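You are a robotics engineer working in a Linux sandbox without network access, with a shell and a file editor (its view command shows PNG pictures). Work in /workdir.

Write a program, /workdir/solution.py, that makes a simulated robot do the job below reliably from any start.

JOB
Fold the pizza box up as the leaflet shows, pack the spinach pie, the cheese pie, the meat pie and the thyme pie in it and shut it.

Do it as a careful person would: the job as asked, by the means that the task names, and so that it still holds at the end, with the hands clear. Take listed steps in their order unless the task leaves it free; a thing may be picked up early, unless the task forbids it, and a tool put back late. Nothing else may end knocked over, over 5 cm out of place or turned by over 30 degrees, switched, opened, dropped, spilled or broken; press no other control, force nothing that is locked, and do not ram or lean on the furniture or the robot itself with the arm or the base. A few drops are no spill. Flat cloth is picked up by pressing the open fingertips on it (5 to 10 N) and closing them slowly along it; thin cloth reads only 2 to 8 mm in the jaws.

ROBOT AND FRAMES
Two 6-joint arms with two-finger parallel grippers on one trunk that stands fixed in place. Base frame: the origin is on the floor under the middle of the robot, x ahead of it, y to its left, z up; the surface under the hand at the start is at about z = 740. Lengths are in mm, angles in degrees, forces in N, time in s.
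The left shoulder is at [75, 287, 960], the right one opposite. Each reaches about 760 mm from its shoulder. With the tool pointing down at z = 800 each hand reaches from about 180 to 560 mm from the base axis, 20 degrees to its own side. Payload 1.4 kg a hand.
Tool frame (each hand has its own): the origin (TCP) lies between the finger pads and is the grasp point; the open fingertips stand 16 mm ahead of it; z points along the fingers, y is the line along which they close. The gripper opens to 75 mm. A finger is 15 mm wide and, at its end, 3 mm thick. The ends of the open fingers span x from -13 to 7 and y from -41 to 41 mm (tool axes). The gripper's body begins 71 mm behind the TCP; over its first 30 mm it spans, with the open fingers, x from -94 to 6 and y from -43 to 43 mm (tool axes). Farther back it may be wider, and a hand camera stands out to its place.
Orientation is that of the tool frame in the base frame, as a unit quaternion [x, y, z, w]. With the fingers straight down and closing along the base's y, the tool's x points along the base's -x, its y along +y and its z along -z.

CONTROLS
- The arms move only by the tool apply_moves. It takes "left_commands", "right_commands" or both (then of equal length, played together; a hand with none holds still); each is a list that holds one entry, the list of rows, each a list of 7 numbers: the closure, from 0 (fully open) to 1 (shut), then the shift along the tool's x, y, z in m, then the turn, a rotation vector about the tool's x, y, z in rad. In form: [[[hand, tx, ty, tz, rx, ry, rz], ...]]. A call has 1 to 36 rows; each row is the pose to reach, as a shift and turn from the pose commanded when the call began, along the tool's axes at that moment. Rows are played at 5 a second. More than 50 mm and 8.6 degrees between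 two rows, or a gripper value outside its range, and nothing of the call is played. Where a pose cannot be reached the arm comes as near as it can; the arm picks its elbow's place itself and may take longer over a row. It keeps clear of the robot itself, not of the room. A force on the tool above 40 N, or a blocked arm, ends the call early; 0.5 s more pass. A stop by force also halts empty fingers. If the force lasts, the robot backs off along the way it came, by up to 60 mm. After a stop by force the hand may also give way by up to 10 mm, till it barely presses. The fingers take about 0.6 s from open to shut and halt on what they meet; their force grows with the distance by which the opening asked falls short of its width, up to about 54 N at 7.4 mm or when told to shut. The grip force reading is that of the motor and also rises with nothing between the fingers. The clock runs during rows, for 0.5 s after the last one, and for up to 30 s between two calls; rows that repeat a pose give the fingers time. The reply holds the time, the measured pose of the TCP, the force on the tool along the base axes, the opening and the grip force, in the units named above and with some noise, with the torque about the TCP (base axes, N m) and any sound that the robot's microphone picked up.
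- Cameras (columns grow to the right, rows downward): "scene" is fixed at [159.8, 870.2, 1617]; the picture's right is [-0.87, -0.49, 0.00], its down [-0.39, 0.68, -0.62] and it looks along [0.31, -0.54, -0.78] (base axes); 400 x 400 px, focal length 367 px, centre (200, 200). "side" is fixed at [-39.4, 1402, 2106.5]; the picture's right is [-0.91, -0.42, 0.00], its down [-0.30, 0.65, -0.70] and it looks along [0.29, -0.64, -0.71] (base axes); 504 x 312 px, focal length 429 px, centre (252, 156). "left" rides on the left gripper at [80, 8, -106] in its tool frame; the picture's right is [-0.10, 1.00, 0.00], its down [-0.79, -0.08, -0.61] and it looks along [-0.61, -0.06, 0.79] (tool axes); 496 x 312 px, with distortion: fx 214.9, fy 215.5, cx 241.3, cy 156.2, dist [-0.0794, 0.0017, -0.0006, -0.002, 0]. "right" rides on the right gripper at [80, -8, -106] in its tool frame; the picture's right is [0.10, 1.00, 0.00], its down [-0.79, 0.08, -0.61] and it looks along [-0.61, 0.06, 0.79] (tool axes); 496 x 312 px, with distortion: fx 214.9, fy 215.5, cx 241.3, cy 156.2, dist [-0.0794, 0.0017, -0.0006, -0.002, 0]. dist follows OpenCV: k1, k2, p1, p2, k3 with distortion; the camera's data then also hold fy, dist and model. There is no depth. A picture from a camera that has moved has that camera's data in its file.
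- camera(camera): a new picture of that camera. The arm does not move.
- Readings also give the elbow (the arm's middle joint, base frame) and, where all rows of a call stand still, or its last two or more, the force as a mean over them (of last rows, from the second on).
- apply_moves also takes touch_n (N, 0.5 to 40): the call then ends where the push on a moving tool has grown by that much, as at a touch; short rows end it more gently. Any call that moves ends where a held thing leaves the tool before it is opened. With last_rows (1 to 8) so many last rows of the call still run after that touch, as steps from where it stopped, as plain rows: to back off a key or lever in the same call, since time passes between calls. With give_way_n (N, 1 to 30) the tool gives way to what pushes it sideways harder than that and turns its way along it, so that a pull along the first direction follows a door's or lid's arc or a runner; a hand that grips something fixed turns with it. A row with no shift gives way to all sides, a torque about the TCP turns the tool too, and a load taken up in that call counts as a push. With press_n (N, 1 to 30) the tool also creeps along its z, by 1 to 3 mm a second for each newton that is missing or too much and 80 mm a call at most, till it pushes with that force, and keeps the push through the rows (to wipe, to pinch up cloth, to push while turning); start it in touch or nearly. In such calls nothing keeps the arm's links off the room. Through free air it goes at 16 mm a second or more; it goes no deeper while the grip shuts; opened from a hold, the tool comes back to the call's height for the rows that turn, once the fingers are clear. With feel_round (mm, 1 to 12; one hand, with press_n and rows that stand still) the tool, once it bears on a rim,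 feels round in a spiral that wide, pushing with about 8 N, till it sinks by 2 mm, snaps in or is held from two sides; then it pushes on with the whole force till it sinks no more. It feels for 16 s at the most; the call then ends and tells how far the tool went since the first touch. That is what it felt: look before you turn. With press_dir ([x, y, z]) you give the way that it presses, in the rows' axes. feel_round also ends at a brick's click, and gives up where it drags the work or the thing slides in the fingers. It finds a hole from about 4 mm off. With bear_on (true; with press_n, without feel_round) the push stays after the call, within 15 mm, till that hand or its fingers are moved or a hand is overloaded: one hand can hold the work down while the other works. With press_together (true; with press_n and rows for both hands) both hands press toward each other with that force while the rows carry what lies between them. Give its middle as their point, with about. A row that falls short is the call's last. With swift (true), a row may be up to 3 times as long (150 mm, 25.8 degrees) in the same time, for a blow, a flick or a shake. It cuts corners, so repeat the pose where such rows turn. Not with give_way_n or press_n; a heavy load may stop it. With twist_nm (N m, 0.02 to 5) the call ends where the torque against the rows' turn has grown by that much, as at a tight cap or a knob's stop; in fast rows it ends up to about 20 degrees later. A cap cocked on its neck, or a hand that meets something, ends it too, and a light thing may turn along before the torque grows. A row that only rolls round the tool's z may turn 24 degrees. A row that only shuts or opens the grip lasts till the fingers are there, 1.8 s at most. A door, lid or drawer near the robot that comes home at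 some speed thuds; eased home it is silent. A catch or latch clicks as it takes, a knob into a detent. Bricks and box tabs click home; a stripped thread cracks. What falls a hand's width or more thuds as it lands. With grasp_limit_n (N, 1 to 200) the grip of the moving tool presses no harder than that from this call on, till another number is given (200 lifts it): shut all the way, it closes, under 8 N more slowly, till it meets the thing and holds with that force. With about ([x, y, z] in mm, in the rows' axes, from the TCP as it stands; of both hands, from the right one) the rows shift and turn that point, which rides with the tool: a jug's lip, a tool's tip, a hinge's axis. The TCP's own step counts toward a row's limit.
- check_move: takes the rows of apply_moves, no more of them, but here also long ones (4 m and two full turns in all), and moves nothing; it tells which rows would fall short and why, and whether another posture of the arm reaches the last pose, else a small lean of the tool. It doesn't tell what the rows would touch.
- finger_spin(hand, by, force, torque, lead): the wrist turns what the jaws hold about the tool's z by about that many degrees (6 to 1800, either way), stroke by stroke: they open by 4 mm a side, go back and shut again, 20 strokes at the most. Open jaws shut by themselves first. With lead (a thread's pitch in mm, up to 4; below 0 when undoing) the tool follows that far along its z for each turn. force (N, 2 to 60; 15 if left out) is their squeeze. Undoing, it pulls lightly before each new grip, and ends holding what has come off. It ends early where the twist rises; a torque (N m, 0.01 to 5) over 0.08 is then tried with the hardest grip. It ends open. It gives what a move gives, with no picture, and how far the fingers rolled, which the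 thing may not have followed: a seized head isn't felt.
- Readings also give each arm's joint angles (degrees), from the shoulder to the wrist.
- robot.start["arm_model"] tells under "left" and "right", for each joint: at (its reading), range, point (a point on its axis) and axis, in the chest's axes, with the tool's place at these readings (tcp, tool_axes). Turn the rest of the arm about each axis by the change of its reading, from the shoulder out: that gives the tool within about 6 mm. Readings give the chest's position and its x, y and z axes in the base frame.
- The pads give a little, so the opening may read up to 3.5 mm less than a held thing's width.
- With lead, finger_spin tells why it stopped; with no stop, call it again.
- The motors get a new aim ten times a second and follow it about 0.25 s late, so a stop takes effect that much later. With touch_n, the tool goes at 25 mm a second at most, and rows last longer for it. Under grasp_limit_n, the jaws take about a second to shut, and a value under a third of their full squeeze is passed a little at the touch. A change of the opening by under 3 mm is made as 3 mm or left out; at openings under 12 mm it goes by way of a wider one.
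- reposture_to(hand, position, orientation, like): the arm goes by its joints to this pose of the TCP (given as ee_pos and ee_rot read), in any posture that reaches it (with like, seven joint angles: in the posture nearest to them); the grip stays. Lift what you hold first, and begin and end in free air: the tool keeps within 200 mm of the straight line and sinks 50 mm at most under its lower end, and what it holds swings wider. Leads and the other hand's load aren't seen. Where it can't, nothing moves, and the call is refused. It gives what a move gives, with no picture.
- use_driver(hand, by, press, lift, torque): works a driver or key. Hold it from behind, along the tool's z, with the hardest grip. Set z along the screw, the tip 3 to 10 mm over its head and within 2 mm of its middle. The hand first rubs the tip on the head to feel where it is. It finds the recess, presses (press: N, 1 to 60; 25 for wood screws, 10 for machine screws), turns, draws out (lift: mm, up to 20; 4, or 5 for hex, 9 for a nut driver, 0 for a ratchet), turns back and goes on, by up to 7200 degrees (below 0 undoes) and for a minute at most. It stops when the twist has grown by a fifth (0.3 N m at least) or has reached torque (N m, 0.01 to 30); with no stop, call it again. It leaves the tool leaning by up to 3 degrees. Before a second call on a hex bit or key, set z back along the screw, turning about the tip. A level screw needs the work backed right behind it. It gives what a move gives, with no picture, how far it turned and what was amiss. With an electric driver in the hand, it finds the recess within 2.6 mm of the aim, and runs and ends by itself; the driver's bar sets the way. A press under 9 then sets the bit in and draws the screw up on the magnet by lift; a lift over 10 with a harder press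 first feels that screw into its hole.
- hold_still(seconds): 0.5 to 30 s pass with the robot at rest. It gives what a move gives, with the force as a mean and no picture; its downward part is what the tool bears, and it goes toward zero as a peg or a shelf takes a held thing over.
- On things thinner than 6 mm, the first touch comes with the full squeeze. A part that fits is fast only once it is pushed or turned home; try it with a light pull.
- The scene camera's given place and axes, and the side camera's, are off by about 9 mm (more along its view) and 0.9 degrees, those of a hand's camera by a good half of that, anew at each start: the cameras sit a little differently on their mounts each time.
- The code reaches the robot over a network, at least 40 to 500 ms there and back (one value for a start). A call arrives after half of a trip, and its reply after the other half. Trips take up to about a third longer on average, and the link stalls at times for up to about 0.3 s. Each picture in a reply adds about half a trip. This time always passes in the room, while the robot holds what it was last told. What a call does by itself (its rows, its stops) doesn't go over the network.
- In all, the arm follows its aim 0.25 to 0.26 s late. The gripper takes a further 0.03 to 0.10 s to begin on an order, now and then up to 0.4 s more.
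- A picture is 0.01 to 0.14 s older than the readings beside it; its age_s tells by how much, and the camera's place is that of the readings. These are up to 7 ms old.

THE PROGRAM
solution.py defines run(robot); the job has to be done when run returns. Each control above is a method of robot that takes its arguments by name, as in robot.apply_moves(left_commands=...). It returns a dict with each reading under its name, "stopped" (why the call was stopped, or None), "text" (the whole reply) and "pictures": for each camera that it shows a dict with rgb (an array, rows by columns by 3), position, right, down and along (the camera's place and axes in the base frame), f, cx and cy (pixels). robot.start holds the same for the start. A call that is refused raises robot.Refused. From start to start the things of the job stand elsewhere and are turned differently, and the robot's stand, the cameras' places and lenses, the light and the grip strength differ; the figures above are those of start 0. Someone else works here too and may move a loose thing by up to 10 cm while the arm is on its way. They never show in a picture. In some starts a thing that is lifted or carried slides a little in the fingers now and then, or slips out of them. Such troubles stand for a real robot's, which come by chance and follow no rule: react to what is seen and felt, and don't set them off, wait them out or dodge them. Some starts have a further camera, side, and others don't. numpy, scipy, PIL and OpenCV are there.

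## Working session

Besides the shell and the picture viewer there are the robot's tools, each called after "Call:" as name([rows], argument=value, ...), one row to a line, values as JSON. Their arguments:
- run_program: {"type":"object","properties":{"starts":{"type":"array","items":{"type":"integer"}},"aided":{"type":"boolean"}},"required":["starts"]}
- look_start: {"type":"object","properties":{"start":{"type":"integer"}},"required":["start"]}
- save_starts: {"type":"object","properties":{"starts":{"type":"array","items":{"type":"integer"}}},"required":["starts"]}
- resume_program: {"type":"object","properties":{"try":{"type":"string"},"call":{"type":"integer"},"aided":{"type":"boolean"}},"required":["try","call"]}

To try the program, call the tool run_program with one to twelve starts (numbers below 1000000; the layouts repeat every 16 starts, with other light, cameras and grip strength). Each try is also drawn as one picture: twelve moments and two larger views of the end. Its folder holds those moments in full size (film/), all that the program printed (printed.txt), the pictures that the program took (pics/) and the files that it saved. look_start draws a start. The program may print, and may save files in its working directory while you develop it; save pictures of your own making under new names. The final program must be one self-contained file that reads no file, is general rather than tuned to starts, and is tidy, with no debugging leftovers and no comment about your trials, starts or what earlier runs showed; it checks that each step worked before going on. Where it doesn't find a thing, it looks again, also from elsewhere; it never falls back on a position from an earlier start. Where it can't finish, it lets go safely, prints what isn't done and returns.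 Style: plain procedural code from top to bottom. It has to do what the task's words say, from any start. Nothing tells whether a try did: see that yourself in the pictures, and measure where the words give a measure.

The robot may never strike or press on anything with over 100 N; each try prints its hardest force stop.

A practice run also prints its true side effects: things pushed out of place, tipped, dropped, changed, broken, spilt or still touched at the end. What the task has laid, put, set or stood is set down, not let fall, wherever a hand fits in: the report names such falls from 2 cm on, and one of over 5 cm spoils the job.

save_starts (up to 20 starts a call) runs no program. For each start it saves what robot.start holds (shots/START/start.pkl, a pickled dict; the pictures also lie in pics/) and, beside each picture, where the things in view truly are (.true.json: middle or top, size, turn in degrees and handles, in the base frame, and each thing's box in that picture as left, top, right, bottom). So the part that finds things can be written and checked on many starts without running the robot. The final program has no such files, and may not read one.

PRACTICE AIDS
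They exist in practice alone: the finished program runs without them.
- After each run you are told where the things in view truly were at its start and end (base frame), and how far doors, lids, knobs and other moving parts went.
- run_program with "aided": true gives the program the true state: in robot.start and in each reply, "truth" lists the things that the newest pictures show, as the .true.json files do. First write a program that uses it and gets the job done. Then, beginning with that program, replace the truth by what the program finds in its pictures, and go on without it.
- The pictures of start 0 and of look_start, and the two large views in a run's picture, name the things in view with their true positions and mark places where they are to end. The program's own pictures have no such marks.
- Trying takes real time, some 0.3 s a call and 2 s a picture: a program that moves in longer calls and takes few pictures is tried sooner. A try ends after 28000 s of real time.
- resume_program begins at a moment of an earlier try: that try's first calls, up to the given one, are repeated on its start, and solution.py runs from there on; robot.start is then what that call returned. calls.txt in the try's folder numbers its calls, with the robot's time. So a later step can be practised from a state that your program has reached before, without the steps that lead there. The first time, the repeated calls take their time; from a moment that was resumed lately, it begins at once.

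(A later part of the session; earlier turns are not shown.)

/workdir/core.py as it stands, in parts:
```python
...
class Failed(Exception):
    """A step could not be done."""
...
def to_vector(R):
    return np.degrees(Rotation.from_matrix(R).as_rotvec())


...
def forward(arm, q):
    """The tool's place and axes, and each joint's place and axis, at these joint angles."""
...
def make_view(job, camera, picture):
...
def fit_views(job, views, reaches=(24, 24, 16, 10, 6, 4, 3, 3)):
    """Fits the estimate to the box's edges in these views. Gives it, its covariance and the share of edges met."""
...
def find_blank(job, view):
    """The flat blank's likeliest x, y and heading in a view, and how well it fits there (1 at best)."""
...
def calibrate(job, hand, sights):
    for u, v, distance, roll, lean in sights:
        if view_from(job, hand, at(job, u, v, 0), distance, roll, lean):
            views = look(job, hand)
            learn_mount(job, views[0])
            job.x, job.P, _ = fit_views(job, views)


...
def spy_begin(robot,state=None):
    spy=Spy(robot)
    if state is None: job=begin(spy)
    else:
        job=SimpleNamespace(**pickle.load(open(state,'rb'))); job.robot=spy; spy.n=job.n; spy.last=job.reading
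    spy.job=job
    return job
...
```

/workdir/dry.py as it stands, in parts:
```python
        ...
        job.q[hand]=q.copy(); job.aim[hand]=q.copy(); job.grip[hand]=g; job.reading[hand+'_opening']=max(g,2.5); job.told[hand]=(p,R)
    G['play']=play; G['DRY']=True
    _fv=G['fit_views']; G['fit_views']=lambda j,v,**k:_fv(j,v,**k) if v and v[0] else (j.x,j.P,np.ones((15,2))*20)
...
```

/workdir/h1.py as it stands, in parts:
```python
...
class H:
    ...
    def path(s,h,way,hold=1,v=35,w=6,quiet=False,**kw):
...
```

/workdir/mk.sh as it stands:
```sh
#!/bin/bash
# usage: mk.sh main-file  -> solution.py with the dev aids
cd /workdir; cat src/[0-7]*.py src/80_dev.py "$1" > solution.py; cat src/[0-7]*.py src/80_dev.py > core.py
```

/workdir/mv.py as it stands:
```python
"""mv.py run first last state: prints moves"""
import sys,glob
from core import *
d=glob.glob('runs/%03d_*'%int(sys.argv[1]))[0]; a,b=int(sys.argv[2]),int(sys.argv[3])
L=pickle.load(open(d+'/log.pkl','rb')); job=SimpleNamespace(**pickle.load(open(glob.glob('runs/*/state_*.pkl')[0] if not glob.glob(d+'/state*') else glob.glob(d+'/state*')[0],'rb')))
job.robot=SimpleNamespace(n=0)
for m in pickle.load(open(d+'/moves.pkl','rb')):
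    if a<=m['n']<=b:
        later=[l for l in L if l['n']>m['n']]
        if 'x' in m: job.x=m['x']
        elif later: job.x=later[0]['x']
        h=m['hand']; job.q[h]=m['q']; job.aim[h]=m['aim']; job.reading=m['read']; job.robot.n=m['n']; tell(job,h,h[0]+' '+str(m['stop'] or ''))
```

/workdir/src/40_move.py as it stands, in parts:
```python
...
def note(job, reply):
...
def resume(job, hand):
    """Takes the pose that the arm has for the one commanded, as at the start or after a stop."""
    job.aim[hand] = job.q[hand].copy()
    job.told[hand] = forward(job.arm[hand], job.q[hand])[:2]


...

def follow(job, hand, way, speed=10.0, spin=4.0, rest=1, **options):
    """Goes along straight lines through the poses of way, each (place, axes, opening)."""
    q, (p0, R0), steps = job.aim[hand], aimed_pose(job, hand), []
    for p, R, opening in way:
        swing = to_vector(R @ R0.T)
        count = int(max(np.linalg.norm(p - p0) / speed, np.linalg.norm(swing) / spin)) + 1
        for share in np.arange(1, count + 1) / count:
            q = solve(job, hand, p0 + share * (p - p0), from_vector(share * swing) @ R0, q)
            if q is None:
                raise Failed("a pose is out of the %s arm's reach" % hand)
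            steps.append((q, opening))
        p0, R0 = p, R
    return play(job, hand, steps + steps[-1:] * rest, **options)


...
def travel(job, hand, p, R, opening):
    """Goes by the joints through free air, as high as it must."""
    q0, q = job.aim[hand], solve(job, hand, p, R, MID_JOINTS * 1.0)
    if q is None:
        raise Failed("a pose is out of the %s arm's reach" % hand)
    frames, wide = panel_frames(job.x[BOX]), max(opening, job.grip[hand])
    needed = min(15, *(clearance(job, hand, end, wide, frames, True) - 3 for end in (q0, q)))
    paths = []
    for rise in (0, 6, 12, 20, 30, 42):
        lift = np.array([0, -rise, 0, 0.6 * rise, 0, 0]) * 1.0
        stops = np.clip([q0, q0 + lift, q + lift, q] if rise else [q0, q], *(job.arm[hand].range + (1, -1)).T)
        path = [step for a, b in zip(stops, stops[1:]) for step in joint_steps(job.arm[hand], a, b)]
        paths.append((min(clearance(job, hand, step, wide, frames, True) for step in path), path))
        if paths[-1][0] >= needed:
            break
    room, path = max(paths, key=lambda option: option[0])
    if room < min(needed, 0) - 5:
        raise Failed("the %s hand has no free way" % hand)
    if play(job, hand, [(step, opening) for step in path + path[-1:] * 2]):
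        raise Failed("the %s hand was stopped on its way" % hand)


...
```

View /workdir/start0/pics/000_scene.png

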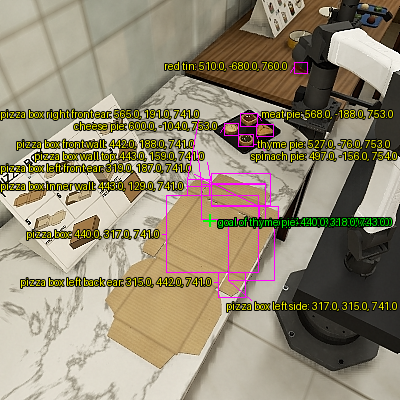

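Call:
run_program(starts=[10,0], aided=true)

```text
start 10: the program crashed; ended at 15 s after 13 calls; force stops 0; side effects: none; picture: runs/018_start10/film.png
truly, at the start (base frame, mm): pizza box middle [417.0, 198.0, 741.0], turned 7.0 degrees; spinach pie middle [574.0, -129.0, 754.0], turned -25.0 degrees; pizza box inside top [416.0, 199.0, 743.0], turned 7.0 degrees; cheese pie middle [683.0, -93.0, 753.0], turned 147.0 degrees; meat pie middle [640.0, -171.0, 753.0], turned -34.0 degrees; thyme pie middle [615.0, -55.0, 753.0], turned -21.0 degrees; pizza box left side middle [294.0, 183.0, 741.0], turned to 0.0 degrees (shut 90.0, open 0.0); pizza box left front ear middle [310.0, 56.0, 741.0], turned to -0.0 degrees (shut 90.0, open 0.0); pizza box front wall middle [432.0, 70.0, 741.0], turned to -0.0 degrees (shut 90.0, open 0.0); pizza box wall top middle [436.0, 41.0, 741.0], turned to -0.0 degrees (shut 90.0, open 0.0); pizza box left back ear middle [279.0, 309.0, 741.0], turned to 0.0 degrees (shut 90.0, open 0.0); pizza box back wall middle [401.0, 325.0, 741.0], turned to -0.0 degrees (shut 90.0, open 0.0); pizza box inner wall middle [439.0, 12.0, 741.0], turned to 0.0 degrees (shut 90.0, open 0.0); pizza box right side middle [539.0, 213.0, 741.0], turned to 0.0 degrees (shut 90.0, open 0.0); red tin middle [460.0, -680.0, 760.0], turned -96.0 degrees; pizza box right front ear middle [554.0, 86.0, 741.0], turned to -0.0 degrees (shut 90.0, open 0.0)
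truly, at the end (base frame, mm): pizza box middle [417.0, 198.0, 741.0], turned 7.0 degrees; spinach pie middle [574.0, -129.0, 754.0], turned -25.0 degrees; pizza box inside top [416.0, 199.0, 743.0], turned 7.0 degrees; cheese pie middle [683.0, -93.0, 753.0], turned 147.0 degrees; meat pie middle [640.0, -171.0, 753.0], turned -34.0 degrees; thyme pie middle [615.0, -55.0, 753.0], turned -21.0 degrees; pizza box left side middle [294.0, 183.0, 741.0], turned to 0.0 degrees (shut 90.0, open 0.0); pizza box left back ear middle [279.0, 309.0, 741.0], turned to 0.0 degrees (shut 90.0, open 0.0); pizza box back wall middle [401.0, 325.0, 741.0], turned to -0.0 degrees (shut 90.0, open 0.0); pizza box left front ear middle [310.0, 56.0, 741.0], turned to -0.0 degrees (shut 90.0, open 0.0); pizza box front wall middle [432.0, 70.0, 741.0], turned to -0.0 degrees (shut 90.0, open 0.0); pizza box right side middle [539.0, 213.0, 741.0], turned to 0.0 degrees (shut 90.0, open 0.0); pizza box wall top middle [436.0, 41.0, 741.0], turned to -0.0 degrees (shut 90.0, open 0.0); pizza box right back ear middle [523.0, 339.0, 741.0], turned to 0.0 degrees (shut 90.0, open 0.0); pizza box left lid wing middle [273.0, 437.0, 741.0], turned to 0.0 degrees (shut 90.0, open 0.0); pizza box inner wall middle [439.0, 12.0, 741.0], turned to 0.0 degrees (shut 90.0, open 0.0)
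truly, parts that move: pizza box left side turns from 90 (shut) to 0 (open) degrees: 0 at the start, 0 to 0 on the way, 0 at the end; pizza box left front ear turns from 90 (shut) to 0 (open) degrees: -0 at the start, -0 to -0 on the way, -0 at the end; pizza box front wall turns from 90 (shut) to 0 (open) degrees: -0 at the start, -0 to -0 on the way, -0 at the end; pizza box wall top turns from 90 (shut) to 0 (open) degrees: -0 at the start, -0 to -0 on the way, -0 at the end; pizza box left back ear turns from 90 (shut) to 0 (open) degrees: 0 at the start, 0 to 0 on the way, 0 at the end; pizza box back wall turns from 90 (shut) to 0 (open) degrees: -0 at the start, -0 to -0 on the way, -0 at the end; pizza box inner wall turns from 90 (shut) to 0 (open) degrees: 0 at the start, 0 to 0 on the way, 0 at the end; pizza box right side turns from 90 (shut) to 0 (open) degrees: 0 at the start, 0 to 0 on the way, 0 at the end
Traceback (most recent call last):
  File "solution.py", line 960, in run
    calibrate(job,h,[(0,60,330,0,0),(0,200,300,50,0),(0,-60,300,-60,0),(-40,30,260,-90,10),(-40,30,260,90,10)])
    ~~~~~~~~~^^^^^^^^^^^^^^^^^^^^^^^^^^^^^^^^^^^^^^^^^^^^^^^^^^^^^^^^^^^^^^^^^^^^^^^^^^^^^^^^^^^^^^^^^^^^^^^^^^
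  File "solution.py", line 764, in calibrate
    if view_from(job, hand, at(job, u, v, 0), distance, roll, lean):
       ~~~~~~~~~^^^^^^^^^^^^^^^^^^^^^^^^^^^^^^^^^^^^^^^^^^^^^^^^^^^
  File "solution.py", line 746, in view_from
    travel(job, hand, *poses_of(style)[0])
    ~~~~~~^^^^^^^^^^^^^^^^^^^^^^^^^^^^^^^^
  File "solution.py", line 674, in travel
    if play(job, hand, [(step, opening) for step in path + path[-1:] * 2]):
       ~~~~^^^^^^^^^^^^^^^^^^^^^^^^^^^^^^^^^^^^^^^^^^^^^^^^^^^^^^^^^^^^^^^
  File "solution.py", line 942, in play
    s=_play(job,hand,steps,**o)
  File "solution.py", line 623, in play
    raise Failed("the %s arm can't make a move" % hand)
<run_path>.Failed: the left arm can't make a move

start 0: the program crashed; ended at 20 s after 13 calls; force stops 0; side effects: none; picture: runs/018_start0/film.png
truly, at the start (base frame, mm): pizza box middle [440.0, 317.0, 741.0], turned 1.0 degrees; spinach pie middle [497.0, -156.0, 754.0], turned -17.0 degrees; pizza box inside top [440.0, 318.0, 743.0], turned 1.0 degrees; cheese pie middle [600.0, -104.0, 753.0], turned 155.0 degrees; meat pie middle [568.0, -188.0, 753.0], turned -26.0 degrees; thyme pie middle [527.0, -76.0, 753.0], turned -13.0 degrees; pizza box left front ear middle [319.0, 187.0, 741.0], turned to -0.0 degrees (shut 90.0, open 0.0); red tin middle [510.0, -680.0, 760.0], turned -96.0 degrees; pizza box inner wall middle [443.0, 129.0, 741.0], turned to 0.0 degrees (shut 90.0, open 0.0); pizza box wall top middle [443.0, 159.0, 741.0], turned to -0.0 degrees (shut 90.0, open 0.0); pizza box front wall middle [442.0, 188.0, 741.0], turned to -0.0 degrees (shut 90.0, open 0.0); pizza box left side middle [317.0, 315.0, 741.0], turned to 0.0 degrees (shut 90.0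, open 0.0); green tin middle [400.0, -850.0, 760.0], turned -87.0 degrees; pizza box right front ear middle [565.0, 191.0, 741.0], turned to -0.0 degrees (shut 90.0, open 0.0); pizza box left back ear middle [315.0, 442.0, 741.0], turned to 0.0 degrees (shut 90.0, open 0.0)
truly, at the end (base frame, mm): pizza box middle [440.0, 317.0, 741.0], turned 1.0 degrees; spinach pie middle [497.0, -156.0, 754.0], turned -17.0 degrees; pizza box inside top [440.0, 318.0, 743.0], turned 1.0 degrees; cheese pie middle [600.0, -104.0, 753.0], turned 155.0 degrees; meat pie middle [568.0, -188.0, 753.0], turned -26.0 degrees; thyme pie middle [527.0, -76.0, 753.0], turned -13.0 degrees; pizza box left side middle [317.0, 315.0, 741.0], turned to 0.0 degrees (shut 90.0, open 0.0); pizza box left back ear middle [315.0, 442.0, 741.0], turned to 0.0 degrees (shut 90.0, open 0.0); pizza box back wall middle [438.0, 445.0, 741.0], turned to -0.0 degrees (shut 90.0, open 0.0); pizza box left front ear middle [319.0, 187.0, 741.0], turned to -0.0 degrees (shut 90.0, open 0.0); pizza box front wall middle [442.0, 188.0, 741.0], turned to -0.0 degrees (shut 90.0, open 0.0); pizza box wall top middle [443.0, 159.0, 741.0], turned to -0.0 degrees (shut 90.0, open 0.0); pizza box right side middle [563.0, 319.0, 741.0], turned to 0.0 degrees (shut 90.0, open 0.0); pizza box inner wall middle [443.0, 129.0, 741.0], turned to 0.0 degrees (shut 90.0, open 0.0); pizza box right back ear middle [561.0, 446.0, 741.0], turned to 0.0 degrees (shut 90.0, open 0.0); pizza box right front ear middle [565.0, 191.0, 741.0], turned to -0.0 degrees (shut 90.0, open 0.0)
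truly, parts that move: pizza box left front ear turns from 90 (shut) to 0 (open) degrees: -0 at the start, -0 to -0 on the way, -0 at the end; pizza box inner wall turns from 90 (shut) to 0 (open) degrees: 0 at the start, 0 to 0 on the way, 0 at the end; pizza box wall top turns from 90 (shut) to 0 (open) degrees: -0 at the start, -0 to -0 on the way, -0 at the end; pizza box front wall turns from 90 (shut) to 0 (open) degrees: -0 at the start, -0 to -0 on the way, -0 at the end; pizza box left side turns from 90 (shut) to 0 (open) degrees: 0 at the start, 0 to 0 on the way, 0 at the end; pizza box right front ear turns from 90 (shut) to 0 (open) degrees: -0 at the start, -0 to -0 on the way, -0 at the end; pizza box left back ear turns from 90 (shut) to 0 (open) degrees: 0 at the start, 0 to 0 on the way, 0 at the end; pizza box back wall turns from 90 (shut) to 0 (open) degrees: -0 at the start, -0 to -0 on the way, -0 at the end
Traceback (most recent call last):
  File "solution.py", line 960, in run
    calibrate(job,h,[(0,60,330,0,0),(0,200,300,50,0),(0,-60,300,-60,0),(-40,30,260,-90,10),(-40,30,260,90,10)])
    ~~~~~~~~~^^^^^^^^^^^^^^^^^^^^^^^^^^^^^^^^^^^^^^^^^^^^^^^^^^^^^^^^^^^^^^^^^^^^^^^^^^^^^^^^^^^^^^^^^^^^^^^^^^
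  File "solution.py", line 764, in calibrate
    if view_from(job, hand, at(job, u, v, 0), distance, roll, lean):
       ~~~~~~~~~^^^^^^^^^^^^^^^^^^^^^^^^^^^^^^^^^^^^^^^^^^^^^^^^^^^
  File "solution.py", line 746, in view_from
    travel(job, hand, *poses_of(style)[0])
    ~~~~~~^^^^^^^^^^^^^^^^^^^^^^^^^^^^^^^^
  File "solution.py", line 674, in travel
    if play(job, hand, [(step, opening) for step in path + path[-1:] * 2]):
       ~~~~^^^^^^^^^^^^^^^^^^^^^^^^^^^^^^^^^^^^^^^^^^^^^^^^^^^^^^^^^^^^^^^
  File "solution.py", line 942, in play
    s=_play(job,hand,steps,**o)
  File "solution.py", line 623, in play
    raise Failed("the %s arm can't make a move" % hand)
<run_path>.Failed: the left arm can't make a move
```

```bash
cd /workdir; cat runs/018_start10/calls.txt; cat runs/018_start10/printed.txt | head -30; ls runs/018_start10; grep -rn "short by" runs/*/printed.txt | head
```

```text
1 0.7 s check_move
2 2.4 s apply_moves
3 2.5 s camera
4 3.0 s check_move
5 6.3 s apply_moves
6 6.5 s camera
7 6.9 s check_move
8 12.2 s apply_moves
9 12.3 s camera
10 12.7 s check_move
11 14.4 s apply_moves
12 14.6 s camera
13 15.0 s check_move
Traceback (most recent call last):
  File "solution.py", line 960, in run
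    calibrate(job,h,[(0,60,330,0,0),(0,200,300,50,0),(0,-60,300,-60,0),(-40,30,260,-90,10),(-40,30,260,90,10)])
    ~~~~~~~~~^^^^^^^^^^^^^^^^^^^^^^^^^^^^^^^^^^^^^^^^^^^^^^^^^^^^^^^^^^^^^^^^^^^^^^^^^^^^^^^^^^^^^^^^^^^^^^^^^^
  File "solution.py", line 764, in calibrate
    if view_from(job, hand, at(job, u, v, 0), distance, roll, lean):
       ~~~~~~~~~^^^^^^^^^^^^^^^^^^^^^^^^^^^^^^^^^^^^^^^^^^^^^^^^^^^
  File "solution.py", line 746, in view_from
    travel(job, hand, *poses_of(style)[0])
    ~~~~~~^^^^^^^^^^^^^^^^^^^^^^^^^^^^^^^^
  File "solution.py", line 674, in travel
    if play(job, hand, [(step, opening) for step in path + path[-1:] * 2]):
       ~~~~^^^^^^^^^^^^^^^^^^^^^^^^^^^^^^^^^^^^^^^^^^^^^^^^^^^^^^^^^^^^^^^
  File "solution.py", line 942, in play
    s=_play(job,hand,steps,**o)
  File "solution.py", line 623, in play
    raise Failed("the %s arm can't make a move" % hand)
<run_path>.Failed: the left arm can't make a move
calls.txt
film
film.png
log.pkl
moves.pkl
pics
printed.txt
solution.py
runs/002_start0/printed.txt:34:left hand out of reach, approached as far as the arm can: row 1 (row 1: the arm can't take that pose from this posture; short by 10.0 mm and 0.0 degrees)
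```

```bash
cd /workdir; cat > e12.py <<'EOF'
def play(job, hand, steps, **options):
    for first in range(0, len(steps), 36):
        p0, R0 = job.told[hand]
        rows = []
        for q, opening in steps[first:first + 36]:
            p, R = forward(job.arm[hand], q)[:2]
            rows.append([float(np.clip(1 - opening / 75, 0, 1)), *((p - p0) @ R0 / 1000).tolist(),
                         *np.radians(to_vector(R0.T @ R)).tolist()])
        commands = {hand + "_commands": [rows]}
        o=job.robot.check_move(**commands)
        print('check',len(rows),{k:v for k,v in o.items() if k!='pictures'})
        if 'short by' in o['text']:
            for q,_ in steps[first:first+36]: print(q, forward(job.arm[hand], q)[0])
        reply = job.robot.apply_moves(**commands, **options)
        note(job, reply)
        print(job.q[hand]-q)
        job.told[hand], job.aim[hand], job.grip[hand] = (p, R), q, opening
    return None
def run(robot):
    job=spy_begin(robot); h='left'
    v=make_view(job,'scene',robot.start['pictures']['scene'])
    job.x[:3]=find_blank(job,v)[0]; job.x,job.P,c=fit_views(job,[v])
    calibrate(job,h,[(-40,30,260,-90,10),(-40,30,260,90,10)])
    print(job.reading['text'])
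EOF
./mk.sh e12.py
```

```text
(no output)
```

Call:
run_program(starts=[10])

```text
start 10: the program ran to its end; ended at 12 s after 6 calls; force stops 0; side effects: none; picture: runs/019_start10/film.png
truly, at the start (base frame, mm): pizza box middle [417.0, 198.0, 741.0], turned 7.0 degrees; spinach pie middle [574.0, -129.0, 754.0], turned -25.0 degrees; pizza box inside top [416.0, 199.0, 743.0], turned 7.0 degrees; cheese pie middle [683.0, -93.0, 753.0], turned 147.0 degrees; meat pie middle [640.0, -171.0, 753.0], turned -34.0 degrees; thyme pie middle [615.0, -55.0, 753.0], turned -21.0 degrees; pizza box left side middle [294.0, 183.0, 741.0], turned to 0.0 degrees (shut 90.0, open 0.0); pizza box left front ear middle [310.0, 56.0, 741.0], turned to -0.0 degrees (shut 90.0, open 0.0); pizza box front wall middle [432.0, 70.0, 741.0], turned to -0.0 degrees (shut 90.0, open 0.0); pizza box wall top middle [436.0, 41.0, 741.0], turned to -0.0 degrees (shut 90.0, open 0.0); pizza box left back ear middle [279.0, 309.0, 741.0], turned to 0.0 degrees (shut 90.0, open 0.0); pizza box back wall middle [401.0, 325.0, 741.0], turned to -0.0 degrees (shut 90.0, open 0.0); pizza box inner wall middle [439.0, 12.0, 741.0], turned to 0.0 degrees (shut 90.0, open 0.0); pizza box right side middle [539.0, 213.0, 741.0], turned to 0.0 degrees (shut 90.0, open 0.0); red tin middle [460.0, -680.0, 760.0], turned -96.0 degrees; pizza box right front ear middle [554.0, 86.0, 741.0], turned to -0.0 degrees (shut 90.0, open 0.0)
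truly, at the end (base frame, mm): pizza box middle [417.0, 198.0, 741.0], turned 7.0 degrees; spinach pie middle [574.0, -129.0, 754.0], turned -25.0 degrees; pizza box inside top [416.0, 199.0, 743.0], turned 7.0 degrees; cheese pie middle [683.0, -93.0, 753.0], turned 147.0 degrees; meat pie middle [640.0, -171.0, 753.0], turned -34.0 degrees; thyme pie middle [615.0, -55.0, 753.0], turned -21.0 degrees; pizza box left side middle [294.0, 183.0, 741.0], turned to 0.0 degrees (shut 90.0, open 0.0); pizza box left back ear middle [279.0, 309.0, 741.0], turned to 0.0 degrees (shut 90.0, open 0.0); pizza box back wall middle [401.0, 325.0, 741.0], turned to -0.0 degrees (shut 90.0, open 0.0); pizza box left front ear middle [310.0, 56.0, 741.0], turned to -0.0 degrees (shut 90.0, open 0.0); pizza box front wall middle [432.0, 70.0, 741.0], turned to -0.0 degrees (shut 90.0, open 0.0); pizza box right side middle [539.0, 213.0, 741.0], turned to 0.0 degrees (shut 90.0, open 0.0); pizza box right back ear middle [523.0, 339.0, 741.0], turned to 0.0 degrees (shut 90.0, open 0.0); pizza box left lid wing middle [273.0, 437.0, 741.0], turned to 0.0 degrees (shut 90.0, open 0.0); pizza box lid middle [386.0, 447.0, 741.0], turned to 0.0 degrees (shut 90.0, open 0.0); pizza box wall top middle [436.0, 41.0, 741.0], turned to -0.0 degrees (shut 90.0, open 0.0)
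truly, parts that move: pizza box left side turns from 90 (shut) to 0 (open) degrees: 0 at the start, 0 to 0 on the way, 0 at the end; pizza box left front ear turns from 90 (shut) to 0 (open) degrees: -0 at the start, -0 to -0 on the way, -0 at the end; pizza box front wall turns from 90 (shut) to 0 (open) degrees: -0 at the start, -0 to -0 on the way, -0 at the end; pizza box wall top turns from 90 (shut) to 0 (open) degrees: -0 at the start, -0 to -0 on the way, -0 at the end; pizza box left back ear turns from 90 (shut) to 0 (open) degrees: 0 at the start, 0 to 0 on the way, 0 at the end; pizza box back wall turns from 90 (shut) to 0 (open) degrees: -0 at the start, -0 to -0 on the way, -0 at the end; pizza box inner wall turns from 90 (shut) to 0 (open) degrees: 0 at the start, 0 to 0 on the way, 0 at the end; pizza box right side turns from 90 (shut) to 0 (open) degrees: 0 at the start, 0 to 0 on the way, 0 at the end
nd 144.0 degrees; another posture of the arm reaches the last pose)'}
[ 25.2   0.9 125.8  41.5  91.7 -72.6] [344.7 218.1 888.9]
[ 24.2   1.1 125.8  41.5  91.5 -66.2] [340.8 222.8 887.1]
[ 23.2   1.2 125.7  41.6  91.3 -59.8] [336.8 226.8 885.5]
[ 22.2   1.4 125.7  41.7  91.1 -53.4] [332.8 230.2 883.9]
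[ 21.2   1.5 125.7  41.7  90.9 -47. ] [328.9 232.8 882.4]
[ 20.3   1.7 125.6  41.8  90.7 -40.5] [325.2 234.8 881. ]
[ 19.3   1.8 125.6  41.9  90.5 -34.1] [321.8 236.2 879.8]
[ 18.3   2.  125.6  41.9  90.2 -27.7] [318.7 237.  878.7]
[ 17.3   2.1 125.5  42.   90.  -21.3] [316.  237.3 877.7]
[ 16.3   2.3 125.5  42.1  89.8 -14.9] [313.9 237.1 876.9]
[ 15.3   2.5 125.5  42.1  89.6  -8.5] [312.3 236.6 876.2]
[ 14.3   2.6 125.4  42.2  89.4  -2.1] [311.2 235.8 875.7]
[ 13.3   2.8 125.4  42.3  89.2   4.3] [310.8 234.9 875.2]
[ 12.3   2.9 125.3  42.4  89.   10.7] [311.  233.8 875. ]
[ 11.3   3.1 125.3  42.4  88.7  17.2] [311.9 232.7 874.8]
[ 10.3   3.2 125.3  42.5  88.5  23.6] [313.4 231.6 874.7]
[  9.3   3.4 125.2  42.6  88.3  30. ] [315.6 230.8 874.8]
[  8.4   3.5 125.2  42.6  88.1  36.4] [318.4 230.2 874.9]
[  7.4   3.7 125.2  42.7  87.9  42.8] [321.7 230.  875.1]
[  6.4   3.8 125.1  42.8  87.7  49.2] [325.6 230.1 875.3]
[  5.4   4.  125.1  42.8  87.5  55.6] [329.9 230.8 875.6]
[  4.4   4.2 125.1  42.9  87.3  62. ] [334.7 232.1 875.9]
[  3.4   4.3 125.   43.   87.   68.5] [339.7 233.9 876.2]
[  2.4   4.5 125.   43.1  86.8  74.9] [345.  236.4 876.5]
[  1.4   4.6 125.   43.1  86.6  81.3] [350.5 239.7 876.8]
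[  1.4   4.6 125.   43.1  86.6  81.3] [350.5 239.7 876.8]
[  1.4   4.6 125.   43.1  86.6  81.3] [350.5 239.7 876.8]
[ 0.2  0.1 -0.2  0.1  0.3 -0.3]
time: 11.3
left_ee_pos: [351.0, 239.6, 877.1]
left_ee_rot: [-0.636, 0.768, -0.063, 0.031]
left_wrist_force: [0.3, 0.5, -0.1]
left_mean force: [0.28, -0.21, -0.11]
left_wrist_torque: [0.01, 0.02, 0.01]
left_opening: 75.0
left_grip_force: 0.1
left_joint angles: [1.6, 4.7, 0.0, 124.8, 43.2, 86.9, 81.0]
left_elbow: [102.0, 298.9, 1223.0]
right_ee_pos: [335.9, -513.8, 951.2]
right_ee_rot: [0.002, 1.0, -0.006, 0.001]
right_wrist_force: [0.1, -0.2, 0.1]
right_mean force: [0.28, 0.09, 0.02]
right_wrist_torque: [0.0, -0.02, 0.01]
right_opening: 75.0
right_grip_force: 0.0
right_joint angles: [-33.5, 24.8, 0.0, 80.7, 74.0, 90.5, -33.3]
right_elbow: [168.8, -371.9, 1200.0]
left joints allow a turn about the tool's z of: [210.0, -30.0]
chest position: [-0.1, 0.2, 959.9]
chest axes: [[1.0, 0.0, 0.0], [0.0, 1.0, 0.0], [0.0, 0.0, 1.0]]
```

```bash
cd /workdir; grep "^check" runs/019_start10/printed.txt | cut -c1-1800
```

```text
check 17 {'stopped': None, 'text': 'every row is in reach', 'every row is in reach': ''}
check 27 {'stopped': None, 'text': 'left hand would fall short: row 25, 26, 27 (row 25: joint 6 at its end (1 is at the shoulder); short by 3.0 mm and 144.0 degrees; another posture of the arm reaches the last pose)', 'left hand would fall short': 'row 25, 26, 27 (row 25: joint 6 at its end (1 is at the shoulder); short by 3.0 mm and 144.0 degrees; another posture of the arm reaches the last pose)'}
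```

```bash
cd /workdir; python3 - <<'EOF'
s=open('src/40_move.py').read()
a=s.index('def play('); b=s.index('def follow(')
s=s[:a]+'''def play(job, hand, steps, **options):
    """Plays a list of (joint readings, opening) as rows. Gives why it was stopped, or None."""
    steps = list(steps)
    while steps:
        (p0, R0), rows = job.told[hand], []
        while steps and len(rows) < 36 and (not rows or np.linalg.norm(rows[-1][4:]) < 2.5):
            q, opening = steps.pop(0)
            p, R = forward(job.arm[hand], q)[:2]
            rows.append([float(np.clip(1 - opening / 75, 0, 1)), *((p - p0) @ R0 / 1000).tolist(),
                         *np.radians(to_vector(R0.T @ R)).tolist()])
        commands = {hand + "_commands": [rows]}
        verdict = job.robot.check_move(**commands)["text"]
        if "fall short" in verdict:
            raise Failed(verdict)
        reply = job.robot.apply_moves(**commands, **options)
        note(job, reply)
        job.told[hand], job.aim[hand], job.grip[hand] = (p, R), q, opening
        if reply["stopped"]:
            resume(job, hand)
            return reply["stopped"]
    return None


'''+s[b:]
open('src/40_move.py','w').write(s)
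EOF
./mk.sh e11.py
cat > t.py <<'EOF'
import re
s=open('dry.py').read()
EOF
python3 - <<'EOF'
import sys; sys.argv=['dry.py','5']
src=open('/workdir/dry.py').read().replace("G['play']=play;","""G['play']=play; _t=G['travel']
    def tv(job,hand,p,R,o):
        try: _t(job,hand,p,R,o)
        except Exception:
            q0=job.aim[hand]; q=G['solve'](job,hand,p,R,G['MID_JOINTS']*1.0); fr=G['panel_frames'](job.x[:17]); print(q0,q,file=sys.stderr)
            for s_ in np.linspace(0,1,11): print(np.round(G['clearance'](job,hand,q0+s_*(q-q0),75,fr,True)),G['forward'](job.arm[hand],q0+s_*(q-q0))[0],file=sys.stderr)
            raise
    G['travel']=tv;""")
import os; os.chdir('/workdir'); sys.path.insert(0,'/workdir'); exec(src)
EOF
```

```text
5 FAILED Failed('the left hand has no free way') [('run', 962), ('calibrate', 766), ('view_from', 748), ('tv', 17), ('travel', 675)][ 49.6 -22.6 144.2  46.6  93.1 -72.5] [ 14.1 -22.6 144.2  46.6  87.   72.5]
13.0 [224.7 184.8 891. ]
2.0 [220.1 197.8 888.2]
-6.0 [214.1 207.  885.8]
-11.0 [207.9 212.4 883.9]
-40.0 [202.8 214.2 882.7]
-35.0 [199.9 213.  882.3]
-40.0 [200.1 209.9 882.7]
-11.0 [204.  206.1 883.9]
10.0 [211.5 202.9 885.8]
12.0 [222.5 201.6 888.2]
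18.0 [236.1 203.3 891. ]
```

```bash
cd /workdir; python3 - <<'EOF'
s=open('src/40_move.py').read()
s=s.replace('''    for rise in (0, 6, 12, 20, 30, 42):
        lift = np.array([0, -rise, 0, 0.6 * rise, 0, 0]) * 1.0
        stops = np.clip([q0, q0 + lift, q + lift, q] if rise else [q0, q], *(job.arm[hand].range + (1, -1)).T)
''','''    for rise, out in ((0, 0), (6, 0), (12, 0), (4, 15), (20, 0), (12, 15), (8, 30), (30, 0), (20, 30), (42, 0)):
        lift = np.array([0, 0.6 * out - rise, -out, 0.6 * rise + 0.4 * out, 0, 0])
        stops = np.clip([q0, q0 + lift, q + lift, q] if rise else [q0, q], *(job.arm[hand].range + (1, -1)).T)
''')
s=s.replace("Goes by the joints through free air, as high as it must.","Goes by the joints through free air, as high and as far out as it must.")
open('src/40_move.py','w').write(s)
EOF
./mk.sh e11.py; python3 dry.py 5 10 0
```

```text
5 dry ok, seconds 75.8 cpu 1
10 dry ok, seconds 123.4 cpu 1
0 dry ok, seconds 153.2 cpu 1
```

Call:
run_program(starts=[10,0], aided=true)

```text
start 10: the program crashed; ended at 48 s after 41 calls; force stops 0; side effects: none; picture: runs/020_start10/film.png
truly, at the start (base frame, mm): pizza box middle [417.0, 198.0, 741.0], turned 7.0 degrees; spinach pie middle [574.0, -129.0, 754.0], turned -25.0 degrees; pizza box inside top [416.0, 199.0, 743.0], turned 7.0 degrees; cheese pie middle [683.0, -93.0, 753.0], turned 147.0 degrees; meat pie middle [640.0, -171.0, 753.0], turned -34.0 degrees; thyme pie middle [615.0, -55.0, 753.0], turned -21.0 degrees; pizza box left side middle [294.0, 183.0, 741.0], turned to 0.0 degrees (shut 90.0, open 0.0); pizza box left front ear middle [310.0, 56.0, 741.0], turned to -0.0 degrees (shut 90.0, open 0.0); pizza box front wall middle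 [432.0, 70.0, 741.0], turned to -0.0 degrees (shut 90.0, open 0.0); pizza box wall top middle [436.0, 41.0, 741.0], turned to -0.0 degrees (shut 90.0, open 0.0); pizza box left back ear middle [279.0, 309.0, 741.0], turned to 0.0 degrees (shut 90.0, open 0.0); pizza box back wall middle [401.0, 325.0, 741.0], turned to -0.0 degrees (shut 90.0, open 0.0); pizza box inner wall middle [439.0, 12.0, 741.0], turned to 0.0 degrees (shut 90.0, open 0.0); pizza box right side middle [539.0, 213.0, 741.0], turned to 0.0 degrees (shut 90.0, open 0.0); red tin middle [460.0, -680.0, 760.0], turned -96.0 degrees; pizza box right front ear middle [554.0, 86.0, 741.0], turned to -0.0 degrees (shut 90.0, open 0.0)
truly, at the end (base frame, mm): pizza box middle [416.0, 198.0, 741.0], turned 7.0 degrees; spinach pie middle [574.0, -129.0, 754.0], turned -25.0 degrees; pizza box inside top [416.0, 199.0, 743.0], turned 7.0 degrees; cheese pie middle [683.0, -93.0, 753.0], turned 147.0 degrees; meat pie middle [640.0, -171.0, 753.0], turned -34.0 degrees; thyme pie middle [615.0, -55.0, 753.0], turned -21.0 degrees; pizza box left side middle [294.0, 182.0, 742.0], turned to 0.0 degrees (shut 90.0, open 0.0); pizza box left back ear middle [278.0, 309.0, 742.0], turned to 0.2 degrees (shut 90.0, open 0.0); pizza box back wall middle [400.0, 325.0, 742.0], turned to 0.0 degrees (shut 90.0, open 0.0); pizza box left front ear middle [310.0, 56.0, 742.0], turned to 0.0 degrees (shut 90.0, open 0.0); pizza box left lid wing middle [272.0, 436.0, 742.0], turned to 0.0 degrees (shut 90.0, open 0.0); pizza box front wall middle [432.0, 70.0, 742.0], turned to 0.2 degrees (shut 90.0, open 0.0); pizza box lid middle [385.0, 447.0, 742.0], turned to -0.0 degrees (shut 90.0, open 0.0); pizza box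 right side middle [538.0, 213.0, 741.0], turned to -0.0 degrees (shut 90.0, open 0.0); pizza box wall top middle [435.0, 41.0, 742.0], turned to -0.0 degrees (shut 90.0, open 0.0); pizza box right back ear middle [522.0, 339.0, 742.0], turned to 0.0 degrees (shut 90.0, open 0.0)
truly, parts that move: pizza box left side turns from 90 (shut) to 0 (open) degrees: 0 at the start, 0 to 1.3 on the way, 0 at the end; pizza box left front ear turns from 90 (shut) to 0 (open) degrees: -0 at the start, -0 to -0 on the way, 0 at the end; pizza box front wall turns from 90 (shut) to 0 (open) degrees: -0 at the start, -0 to 0.3 on the way, 0.2 at the end; pizza box wall top turns from 90 (shut) to 0 (open) degrees: -0 at the start, -0 to -0 on the way, -0 at the end; pizza box left back ear turns from 90 (shut) to 0 (open) degrees: 0 at the start, 0 to 0.2 on the way, 0.2 at the end; pizza box back wall turns from 90 (shut) to 0 (open) degrees: -0 at the start, -0 to 0.1 on the way, 0 at the end; pizza box inner wall turns from 90 (shut) to 0 (open) degrees: 0 at the start, 0 to 0 on the way, 0 at the end; pizza box right side turns from 90 (shut) to 0 (open) degrees: 0 at the start, 0 to 0 on the way, -0 at the end
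== kept 19 
every row is in reach
left hand would fall short: row 1 (row 1: joint 4 at its end (1 is at the shoulder); short by 490.0 mm and 0.0 degrees; no clear posture reaches the last pose from here)
near side (60, 1, 45)
#36 hold tips [-101.4   59.4   -0. ] [-133.4   58.9   32.4] lag [ 8.8 -6.2 24.4] [-2.2 -0.4  1.4] F [ 4.   0.2 10.6] op 45.6 0.0 T:  | [416.0, 197.0, 741.0] 7.0 tilt 0
Traceback (most recent call last):
  File "solution.py", line 968, in run
    lift_flap(job,h,name,st); survey(job,0); report(job,'lift')
    ~~~~~~~~~^^^^^^^^^^^^^^^
  File "solution.py", line 859, in lift_flap
    follow(job, hand, [(p + 8 * R[:, 1] * side + 45 * UP, R, wide)], speed=14)
    ~~~~~~^^^^^^^^^^^^^^^^^^^^^^^^^^^^^^^^^^^^^^^^^^^^^^^^^^^^^^^^^^^^^^^^^^^^
  File "solution.py", line 954, in follow
    s=_follow(job,hand,way,*a,**k)
  File "solution.py", line 644, in follow
    raise Failed("a pose is out of the %s arm's reach" % hand)
<run_path>.Failed: a pose is out of the left arm's reach

start 0: the program ran to its end; ended at 271 s after 179 calls; force stops 0; side effects: none; picture: runs/020_start0/film.png
truly, at the start (base frame, mm): pizza box middle [440.0, 317.0, 741.0], turned 1.0 degrees; spinach pie middle [497.0, -156.0, 754.0], turned -17.0 degrees; pizza box inside top [440.0, 318.0, 743.0], turned 1.0 degrees; cheese pie middle [600.0, -104.0, 753.0], turned 155.0 degrees; meat pie middle [568.0, -188.0, 753.0], turned -26.0 degrees; thyme pie middle [527.0, -76.0, 753.0], turned -13.0 degrees; pizza box left front ear middle [319.0, 187.0, 741.0], turned to -0.0 degrees (shut 90.0, open 0.0); red tin middle [510.0, -680.0, 760.0], turned -96.0 degrees; pizza box inner wall middle [443.0, 129.0, 741.0], turned to 0.0 degrees (shut 90.0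, open 0.0); pizza box wall top middle [443.0, 159.0, 741.0], turned to -0.0 degrees (shut 90.0, open 0.0); pizza box front wall middle [442.0, 188.0, 741.0], turned to -0.0 degrees (shut 90.0, open 0.0); pizza box left side middle [317.0, 315.0, 741.0], turned to 0.0 degrees (shut 90.0, open 0.0); green tin middle [400.0, -850.0, 760.0], turned -87.0 degrees; pizza box right front ear middle [565.0, 191.0, 741.0], turned to -0.0 degrees (shut 90.0, open 0.0); pizza box left back ear middle [315.0, 442.0, 741.0], turned to 0.0 degrees (shut 90.0, open 0.0)
truly, at the end (base frame, mm): pizza box middle [429.0, 317.0, 742.0], turned -1.0 degrees; spinach pie middle [497.0, -156.0, 754.0], turned -17.0 degrees; pizza box inside top [429.0, 319.0, 743.0], turned -1.0 degrees; cheese pie middle [600.0, -104.0, 753.0], turned 155.0 degrees; meat pie middle [568.0, -188.0, 753.0], turned -26.0 degrees; thyme pie middle [527.0, -76.0, 753.0], turned -13.0 degrees; pizza box right side middle [535.0, 315.0, 766.0], turned to 68.4 degrees (shut 90.0, open 0.0); pizza box front wall middle [427.0, 189.0, 742.0], turned to 0.2 degrees (shut 90.0, open 0.0); pizza box left side middle [306.0, 319.0, 744.0], turned to 5.8 degrees (shut 90.0, open 0.0); pizza box back wall middle [431.0, 446.0, 742.0], turned to -0.2 degrees (shut 90.0, open 0.0); pizza box right front ear middle [533.0, 188.0, 766.0], turned to 0.1 degrees (shut 90.0, open 0.0); pizza box right back ear middle [537.0, 443.0, 766.0], turned to 0.1 degrees (shut 90.0, open 0.0); pizza box wall top middle [426.0, 159.0, 742.0], turned to -0.1 degrees (shut 90.0, open 0.0); pizza box left front ear middle [304.0, 192.0, 744.0], turned to -0.0 degrees (shut 90.0, open 0.0); pizza box left back ear middle [308.0, 447.0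, 744.0], turned to 0.2 degrees (shut 90.0, open 0.0); pizza box inner wall middle [426.0, 130.0, 742.0], turned to -0.0 degrees (shut 90.0, open 0.0)
truly, parts that move: pizza box left front ear turns from 90 (shut) to 0 (open) degrees: -0 at the start, -0 to -0 on the way, -0 at the end; pizza box inner wall turns from 90 (shut) to 0 (open) degrees: 0 at the start, 0 to 0 on the way, -0 at the end; pizza box wall top turns from 90 (shut) to 0 (open) degrees: -0 at the start, -0.1 to -0 on the way, -0.1 at the end; pizza box front wall turns from 90 (shut) to 0 (open) degrees: -0 at the start, -0 to 0.3 on the way, 0.2 at the end; pizza box left side turns from 90 (shut) to 0 (open) degrees: 0 at the start, 0 to 5.8 on the way, 5.8 at the end; pizza box right front ear turns from 90 (shut) to 0 (open) degrees: -0 at the start, -0 to 0.2 on the way, 0.1 at the end; pizza box left back ear turns from 90 (shut) to 0 (open) degrees: 0 at the start, 0 to 0.2 on the way, 0.2 at the end; pizza box back wall turns from 90 (shut) to 0 (open) degrees: -0 at the start, -0.2 to 0.1 on the way, -0.2 at the end
== kept 19 
every row is in reach
left hand would fall short: row 1 (row 1: joint 4 at its end (1 is at the shoulder); short by 513.0 mm and 0.0 degrees; no clear posture reaches the last pose from here)
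near side (30, -1, 38)
#38 hold tips [-134.1   30.6   28.3] [-98.3  30.3   1. ] lag [18.   2.4 23.2] [ 1.7 -3.6 -1. ] F [ 4.4 -1.8 11.7] op 45.0 0.0 T:  | [436.0, 318.0, 741.0] 1.0 tilt 0
#49 lift: [434.7 312.    0.7] ns=5   T:  | [435.0, 318.0, 741.0] 1.0 tilt 0
#64 hold tips [-132.    31.1   29.6] [-95.4  30.9   2. ] lag [20.3  3.1 23.9] [ 2.  -3.8 -1. ] F [ 4.8 -1.3 12.8] op 45.8 0.1 T:  | [435.0, 318.0, 741.0] 1.0 tilt 0
#75 lift: [433.  312.3   0.7] ns=4   T:  | [434.0, 318.0, 742.0] 1.0 tilt 0
#90 hold tips [-141.6   32.4   31.7] [-105.8   32.5    2.4] lag [10.8  4.5 24.6] [ 2.4 -1.4 -0.9] F [ 3.3 -0.7 10.6] op 46.2 0.0 T: ns=3.9 | [429.0, 316.0, 741.0] -1.0 tilt 0
#101 lift: [428.7 310.5  -0.9] ns=7   T: ns=5.5 | [429.0, 316.0, 741.0] -1.0 tilt 0
far side (0, 1, 45)
#116 hold tips [99.   1.7  0.1] [131.5   2.3  32.9] lag [41.8  1.  48.3] [  1.4 -10.6  -0. ] F [-1.8 -0.7  9.9] op 46.2 0.0 T: fs=4.1 ns=5.6 | [431.0, 316.0, 741.0] 0.0 tilt 0
#127 lift: [429.6 310.1  -0.3] fs=4 ns=6   T: ns=5.6 fs=5.3 | [431.0, 316.0, 741.0] 0.0 tilt 0
#142 hold tips [94.3  2.4  0.4] [128.7   2.8  33.9] lag [38.5  1.  49.7] [ 1.9 -9.6  0.2] F [-4.7 -1.4 13.8] op 48.0 14.7 T: fs=54.9 ns=5.7 | [430.0, 316.0, 741.0] 0.0 tilt 0
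#153 lift: [429.8 310.7  -0.4] fs=27 ns=6   T: ns=5.7 fs=29.2 | [431.0, 317.0, 741.0] 0.0 tilt 0
#170 hold tips [78.8  1.3 23.9] [80.7  1.3 24.9] lag [-1.2  1.3 -0.6] [0.  0.9 0.3] F [0.4 0.  1.4] op 2.2 53.7 T: fs=119.1 ns=5.8 | [429.0, 319.0, 741.0] 0.0 tilt 0
2.2
#179 stand: [427.9 311.7  -1.2] fs=70 ns=6   T: ns=5.8 fs=68.4 | [429.0, 317.0, 742.0] -1.0 tilt 0
== kept 179
```

```bash
cd /workdir; sed -i "s#d=glob.glob('runs/%03d_\*'%int(sys.argv\[1\]))\[0\]#r=sys.argv[1].split(':'); d=glob.glob('runs/%03d_*%s'%(int(r[0]),'start'+r[1] if len(r)>1 else ''))[0]#" mv.py; python3 mv.py 20:0 20 44; python3 mv.py 20:0 100 145;  python3 mv.py 20:10 20 44
```

```text
#25 l  tips [-158.4   29.5   61.4] [-83.5  30.6  64.3] lag [0.1 0.1 1.1] [-0.1 -0.2  0.8] F [-0.3  0.3  0.3] op 75.0 0.0
#28 l  tips [-157.9   29.3   10.6] [-83.   29.5  13.6] lag [ 0.5 -0.6  2.4] [-0.1 -0.3  0.2] F [0.4 0.5 0.5] op 75.0 0.1
#30 l  tips [-159.6   29.9    7.7] [-84.6  29.6   9.9] lag [-0.4 -0.8  1.5] [-0.1 -0.  -0. ] F [-0.5 -0.2  0.5] op 75.0 0.2
#32 l  tips [-158.2   30.    -0.5] [-83.5  29.7   1.9] lag [ 0.9 -0.8  8.4] [-0.1 -0.2  0. ] F [-3.6 -1.9  9.4] op 74.8 0.0
#34 l  tips [-155.8   30.    -0.9] [-90.   30.1   1.6] lag [18. -2. 12.] [ 0.2 -3.6 -0.6] F [-4.  -3.5 12.2] op 65.9 13.9
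#38 l  tips [-134.1   30.6   28.3] [-98.3  30.3   1. ] lag [18.   2.4 23.2] [ 1.7 -3.6 -1. ] F [ 4.4 -1.8 11.7] op 45.0 0.0
#41 l  tips [-136.2   30.7   33.3] [-100.7   30.7    5.4] lag [-1.   0.7 -0.1] [ 0.2  0.1 -0.2] F [-1.   0.4  0.4] op 45.2 0.0
#43 l  tips [-152.1   30.8   46. ] [-98.   30.9   3. ] lag [-1.2  0.8  0.1] [ 0.2  0.5 -0. ] F [ 1.3  0.1 -0.4] op 69.2 0.0
#103 l  tips [83.7  1.  65.8] [158.2   1.4  63.3] lag [-0.2  1.2  2.9] [ 0.1 -0.1  0.3] F [-2.8  0.1  0.1] op 74.5 0.2
#106 l  tips [85.1  1.  15.1] [159.6   1.5  13.1] lag [1.2 1.2 4.4] [ 0.1 -0.4  0.4] F [0.4 0.1 0.4] op 74.5 0.1
#108 l  tips [83.7 -1.  11. ] [158.1  -1.2   8.4] lag [1.  0.2 4.4] [-0.  -0.4  0.2] F [1.8 0.5 0. ] op 74.5 0.1
#110 l  tips [83.3 -0.5  2.1] [157.6  -0.7  -0.8] lag [ 0.6  0.6 10.3] [ 0.1 -0.2  0.2] F [-1.8  0.8  2.9] op 74.4 0.1
#112 l  tips [95.9  2.5  0.1] [145.2   2.5  -2.1] lag [38.5 -8.3 52.6] [ 0.1 -8.3 -1.2] F [ 2.  -2.7 14.7] op 49.4 15.6
#116 l  tips [99.   1.7  0.1] [131.5   2.3  32.9] lag [41.8  1.  48.3] [  1.4 -10.6  -0. ] F [-1.8 -0.7  9.9] op 46.2 0.0
#119 l  tips [98.   0.9  3.7] [131.    1.1  36.8] lag [-0.8  1.  -1.6] [ 0.  -0.1  0.4] F [-1.   0.9 -0.1] op 46.7 0.1
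#121 l  tips [95.8  0.9  3. ] [144.9   0.9  52.4] lag [-0.6  0.9  0.2] [ 0.1 -0.1  0.1] F [-0.6  0.2 -0.3] op 69.7 0.1
#123 l  tips [94.6  0.7 45.2] [144.1   0.6  94.2] lag [-1.5  0.6 -2.7] [0.1 0.3 0.1] F [ 0.2 -0.5 -0.3] op 69.7 0.1
#125 l  tips [  5.5 -37.2 129.1] [  5.8  37.4 129.4] lag [0.5 0.1 1.6] [ 0.2 -0.2 -0.2] F [-2.5 -0.5 -0.1] op 74.6 0.0
#129 l  tips [84.2  0.1 65.6] [158.8   0.9  63.2] lag [0.5 0.5 2.6] [ 0.1 -0.2  0.6] F [-3.1  0.3  0.3] op 74.6 0.1
#132 l  tips [84.3  1.1 12.7] [158.9   1.6  10.3] lag [0.6 1.4 1.8] [-0.1 -0.2  0.4] F [ 2.  -0.1 -0.5] op 74.6 0.0
#134 l  tips [83.8 -0.1 11.7] [158.4  -0.    9.2] lag [0.6 1.3 2.5] [-0.1 -0.2  0.4] F [0.5 0.1 0.3] op 74.6 0.2
#136 l  tips [84.9 -0.2  2. ] [159.4  -0.2  -0.2] lag [1.7 1.2 7.9] [-0.1 -0.5  0.4] F [0.4 0.3 2.5] op 74.6 0.1
#138 l  tips [94.4  3.5  0.1] [144.6   3.7  -2.4] lag [37.6 -7.6 52.9] [ 0.2 -8.  -1. ] F [ 2.4 -3.  14.6] op 50.3 13.4
#142 l  tips [94.3  2.4  0.4] [128.7   2.8  33.9] lag [38.5  1.  49.7] [ 1.9 -9.6  0.2] F [-4.7 -1.4 13.8] op 48.0 14.7
#145 l  tips [99.2  2.   6.3] [131.1   2.   38.6] lag [-0.1  1.9  0.6] [ 0.4 -0.2  0.4] F [-0.4 -0.4 -1. ] op 45.4 0.1
#23 l  tips [-83.2  58.5  63. ] [-158.2   59.    61. ] lag [ 0.5 -1.2  0.3] [-0.1  0.4 -0.4] F [0.6 0.4 0.3] op 75.0 0.1
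#26 l  tips [-81.3  59.5  13.1] [-156.2   59.8   10.4] lag [ 2.3 -0.3  2. ] [-0.2 -0.1 -0.2] F [-0.5  1.1  0.3] op 75.0 0.1
#28 l  tips [-84.1  60.   10.4] [-159.    59.6    7.8] lag [ 1.9 -0.5  1.4] [-0.2  0.   0.1] F [ 1.5 -0.2  0.5] op 75.0 0.1
#30 l  tips [-85.   60.3   0.6] [-160.    60.    -1.9] lag [ 1.  -0.2  6.7] [-0.2  0.   0.1] F [-0.3  3.2 10.1] op 75.0 0.0
#32 l  tips [-98.4  59.    1.9] [-149.1   59.3    0.2] lag [13.4 -2.7 10.1] [-1.  -2.5  0.1] F [-0.8  2.4 10.4] op 50.8 9.2
#36 l  tips [-101.4   59.4   -0. ] [-133.4   58.9   32.4] lag [ 8.8 -6.2 24.4] [-2.2 -0.4  1.4] F [ 4.   0.2 10.6] op 45.6 0.0
#39 l  tips [-100.9   59.5    3.7] [-133.2   59.5   36.5] lag [-1.7 -0.5 -1.8] [-0.1  0.4  0.1] F [ 0.9 -0.1 -1.2] op 46.0 0.2
#41 l  tips [-98.7  59.5   3.4] [-146.8   59.5   52.9] lag [-1.6 -0.4  0.5] [-0.1  0.8  0.1] F [ 0.8 -0.4 -0.5] op 69.0 0.1
```

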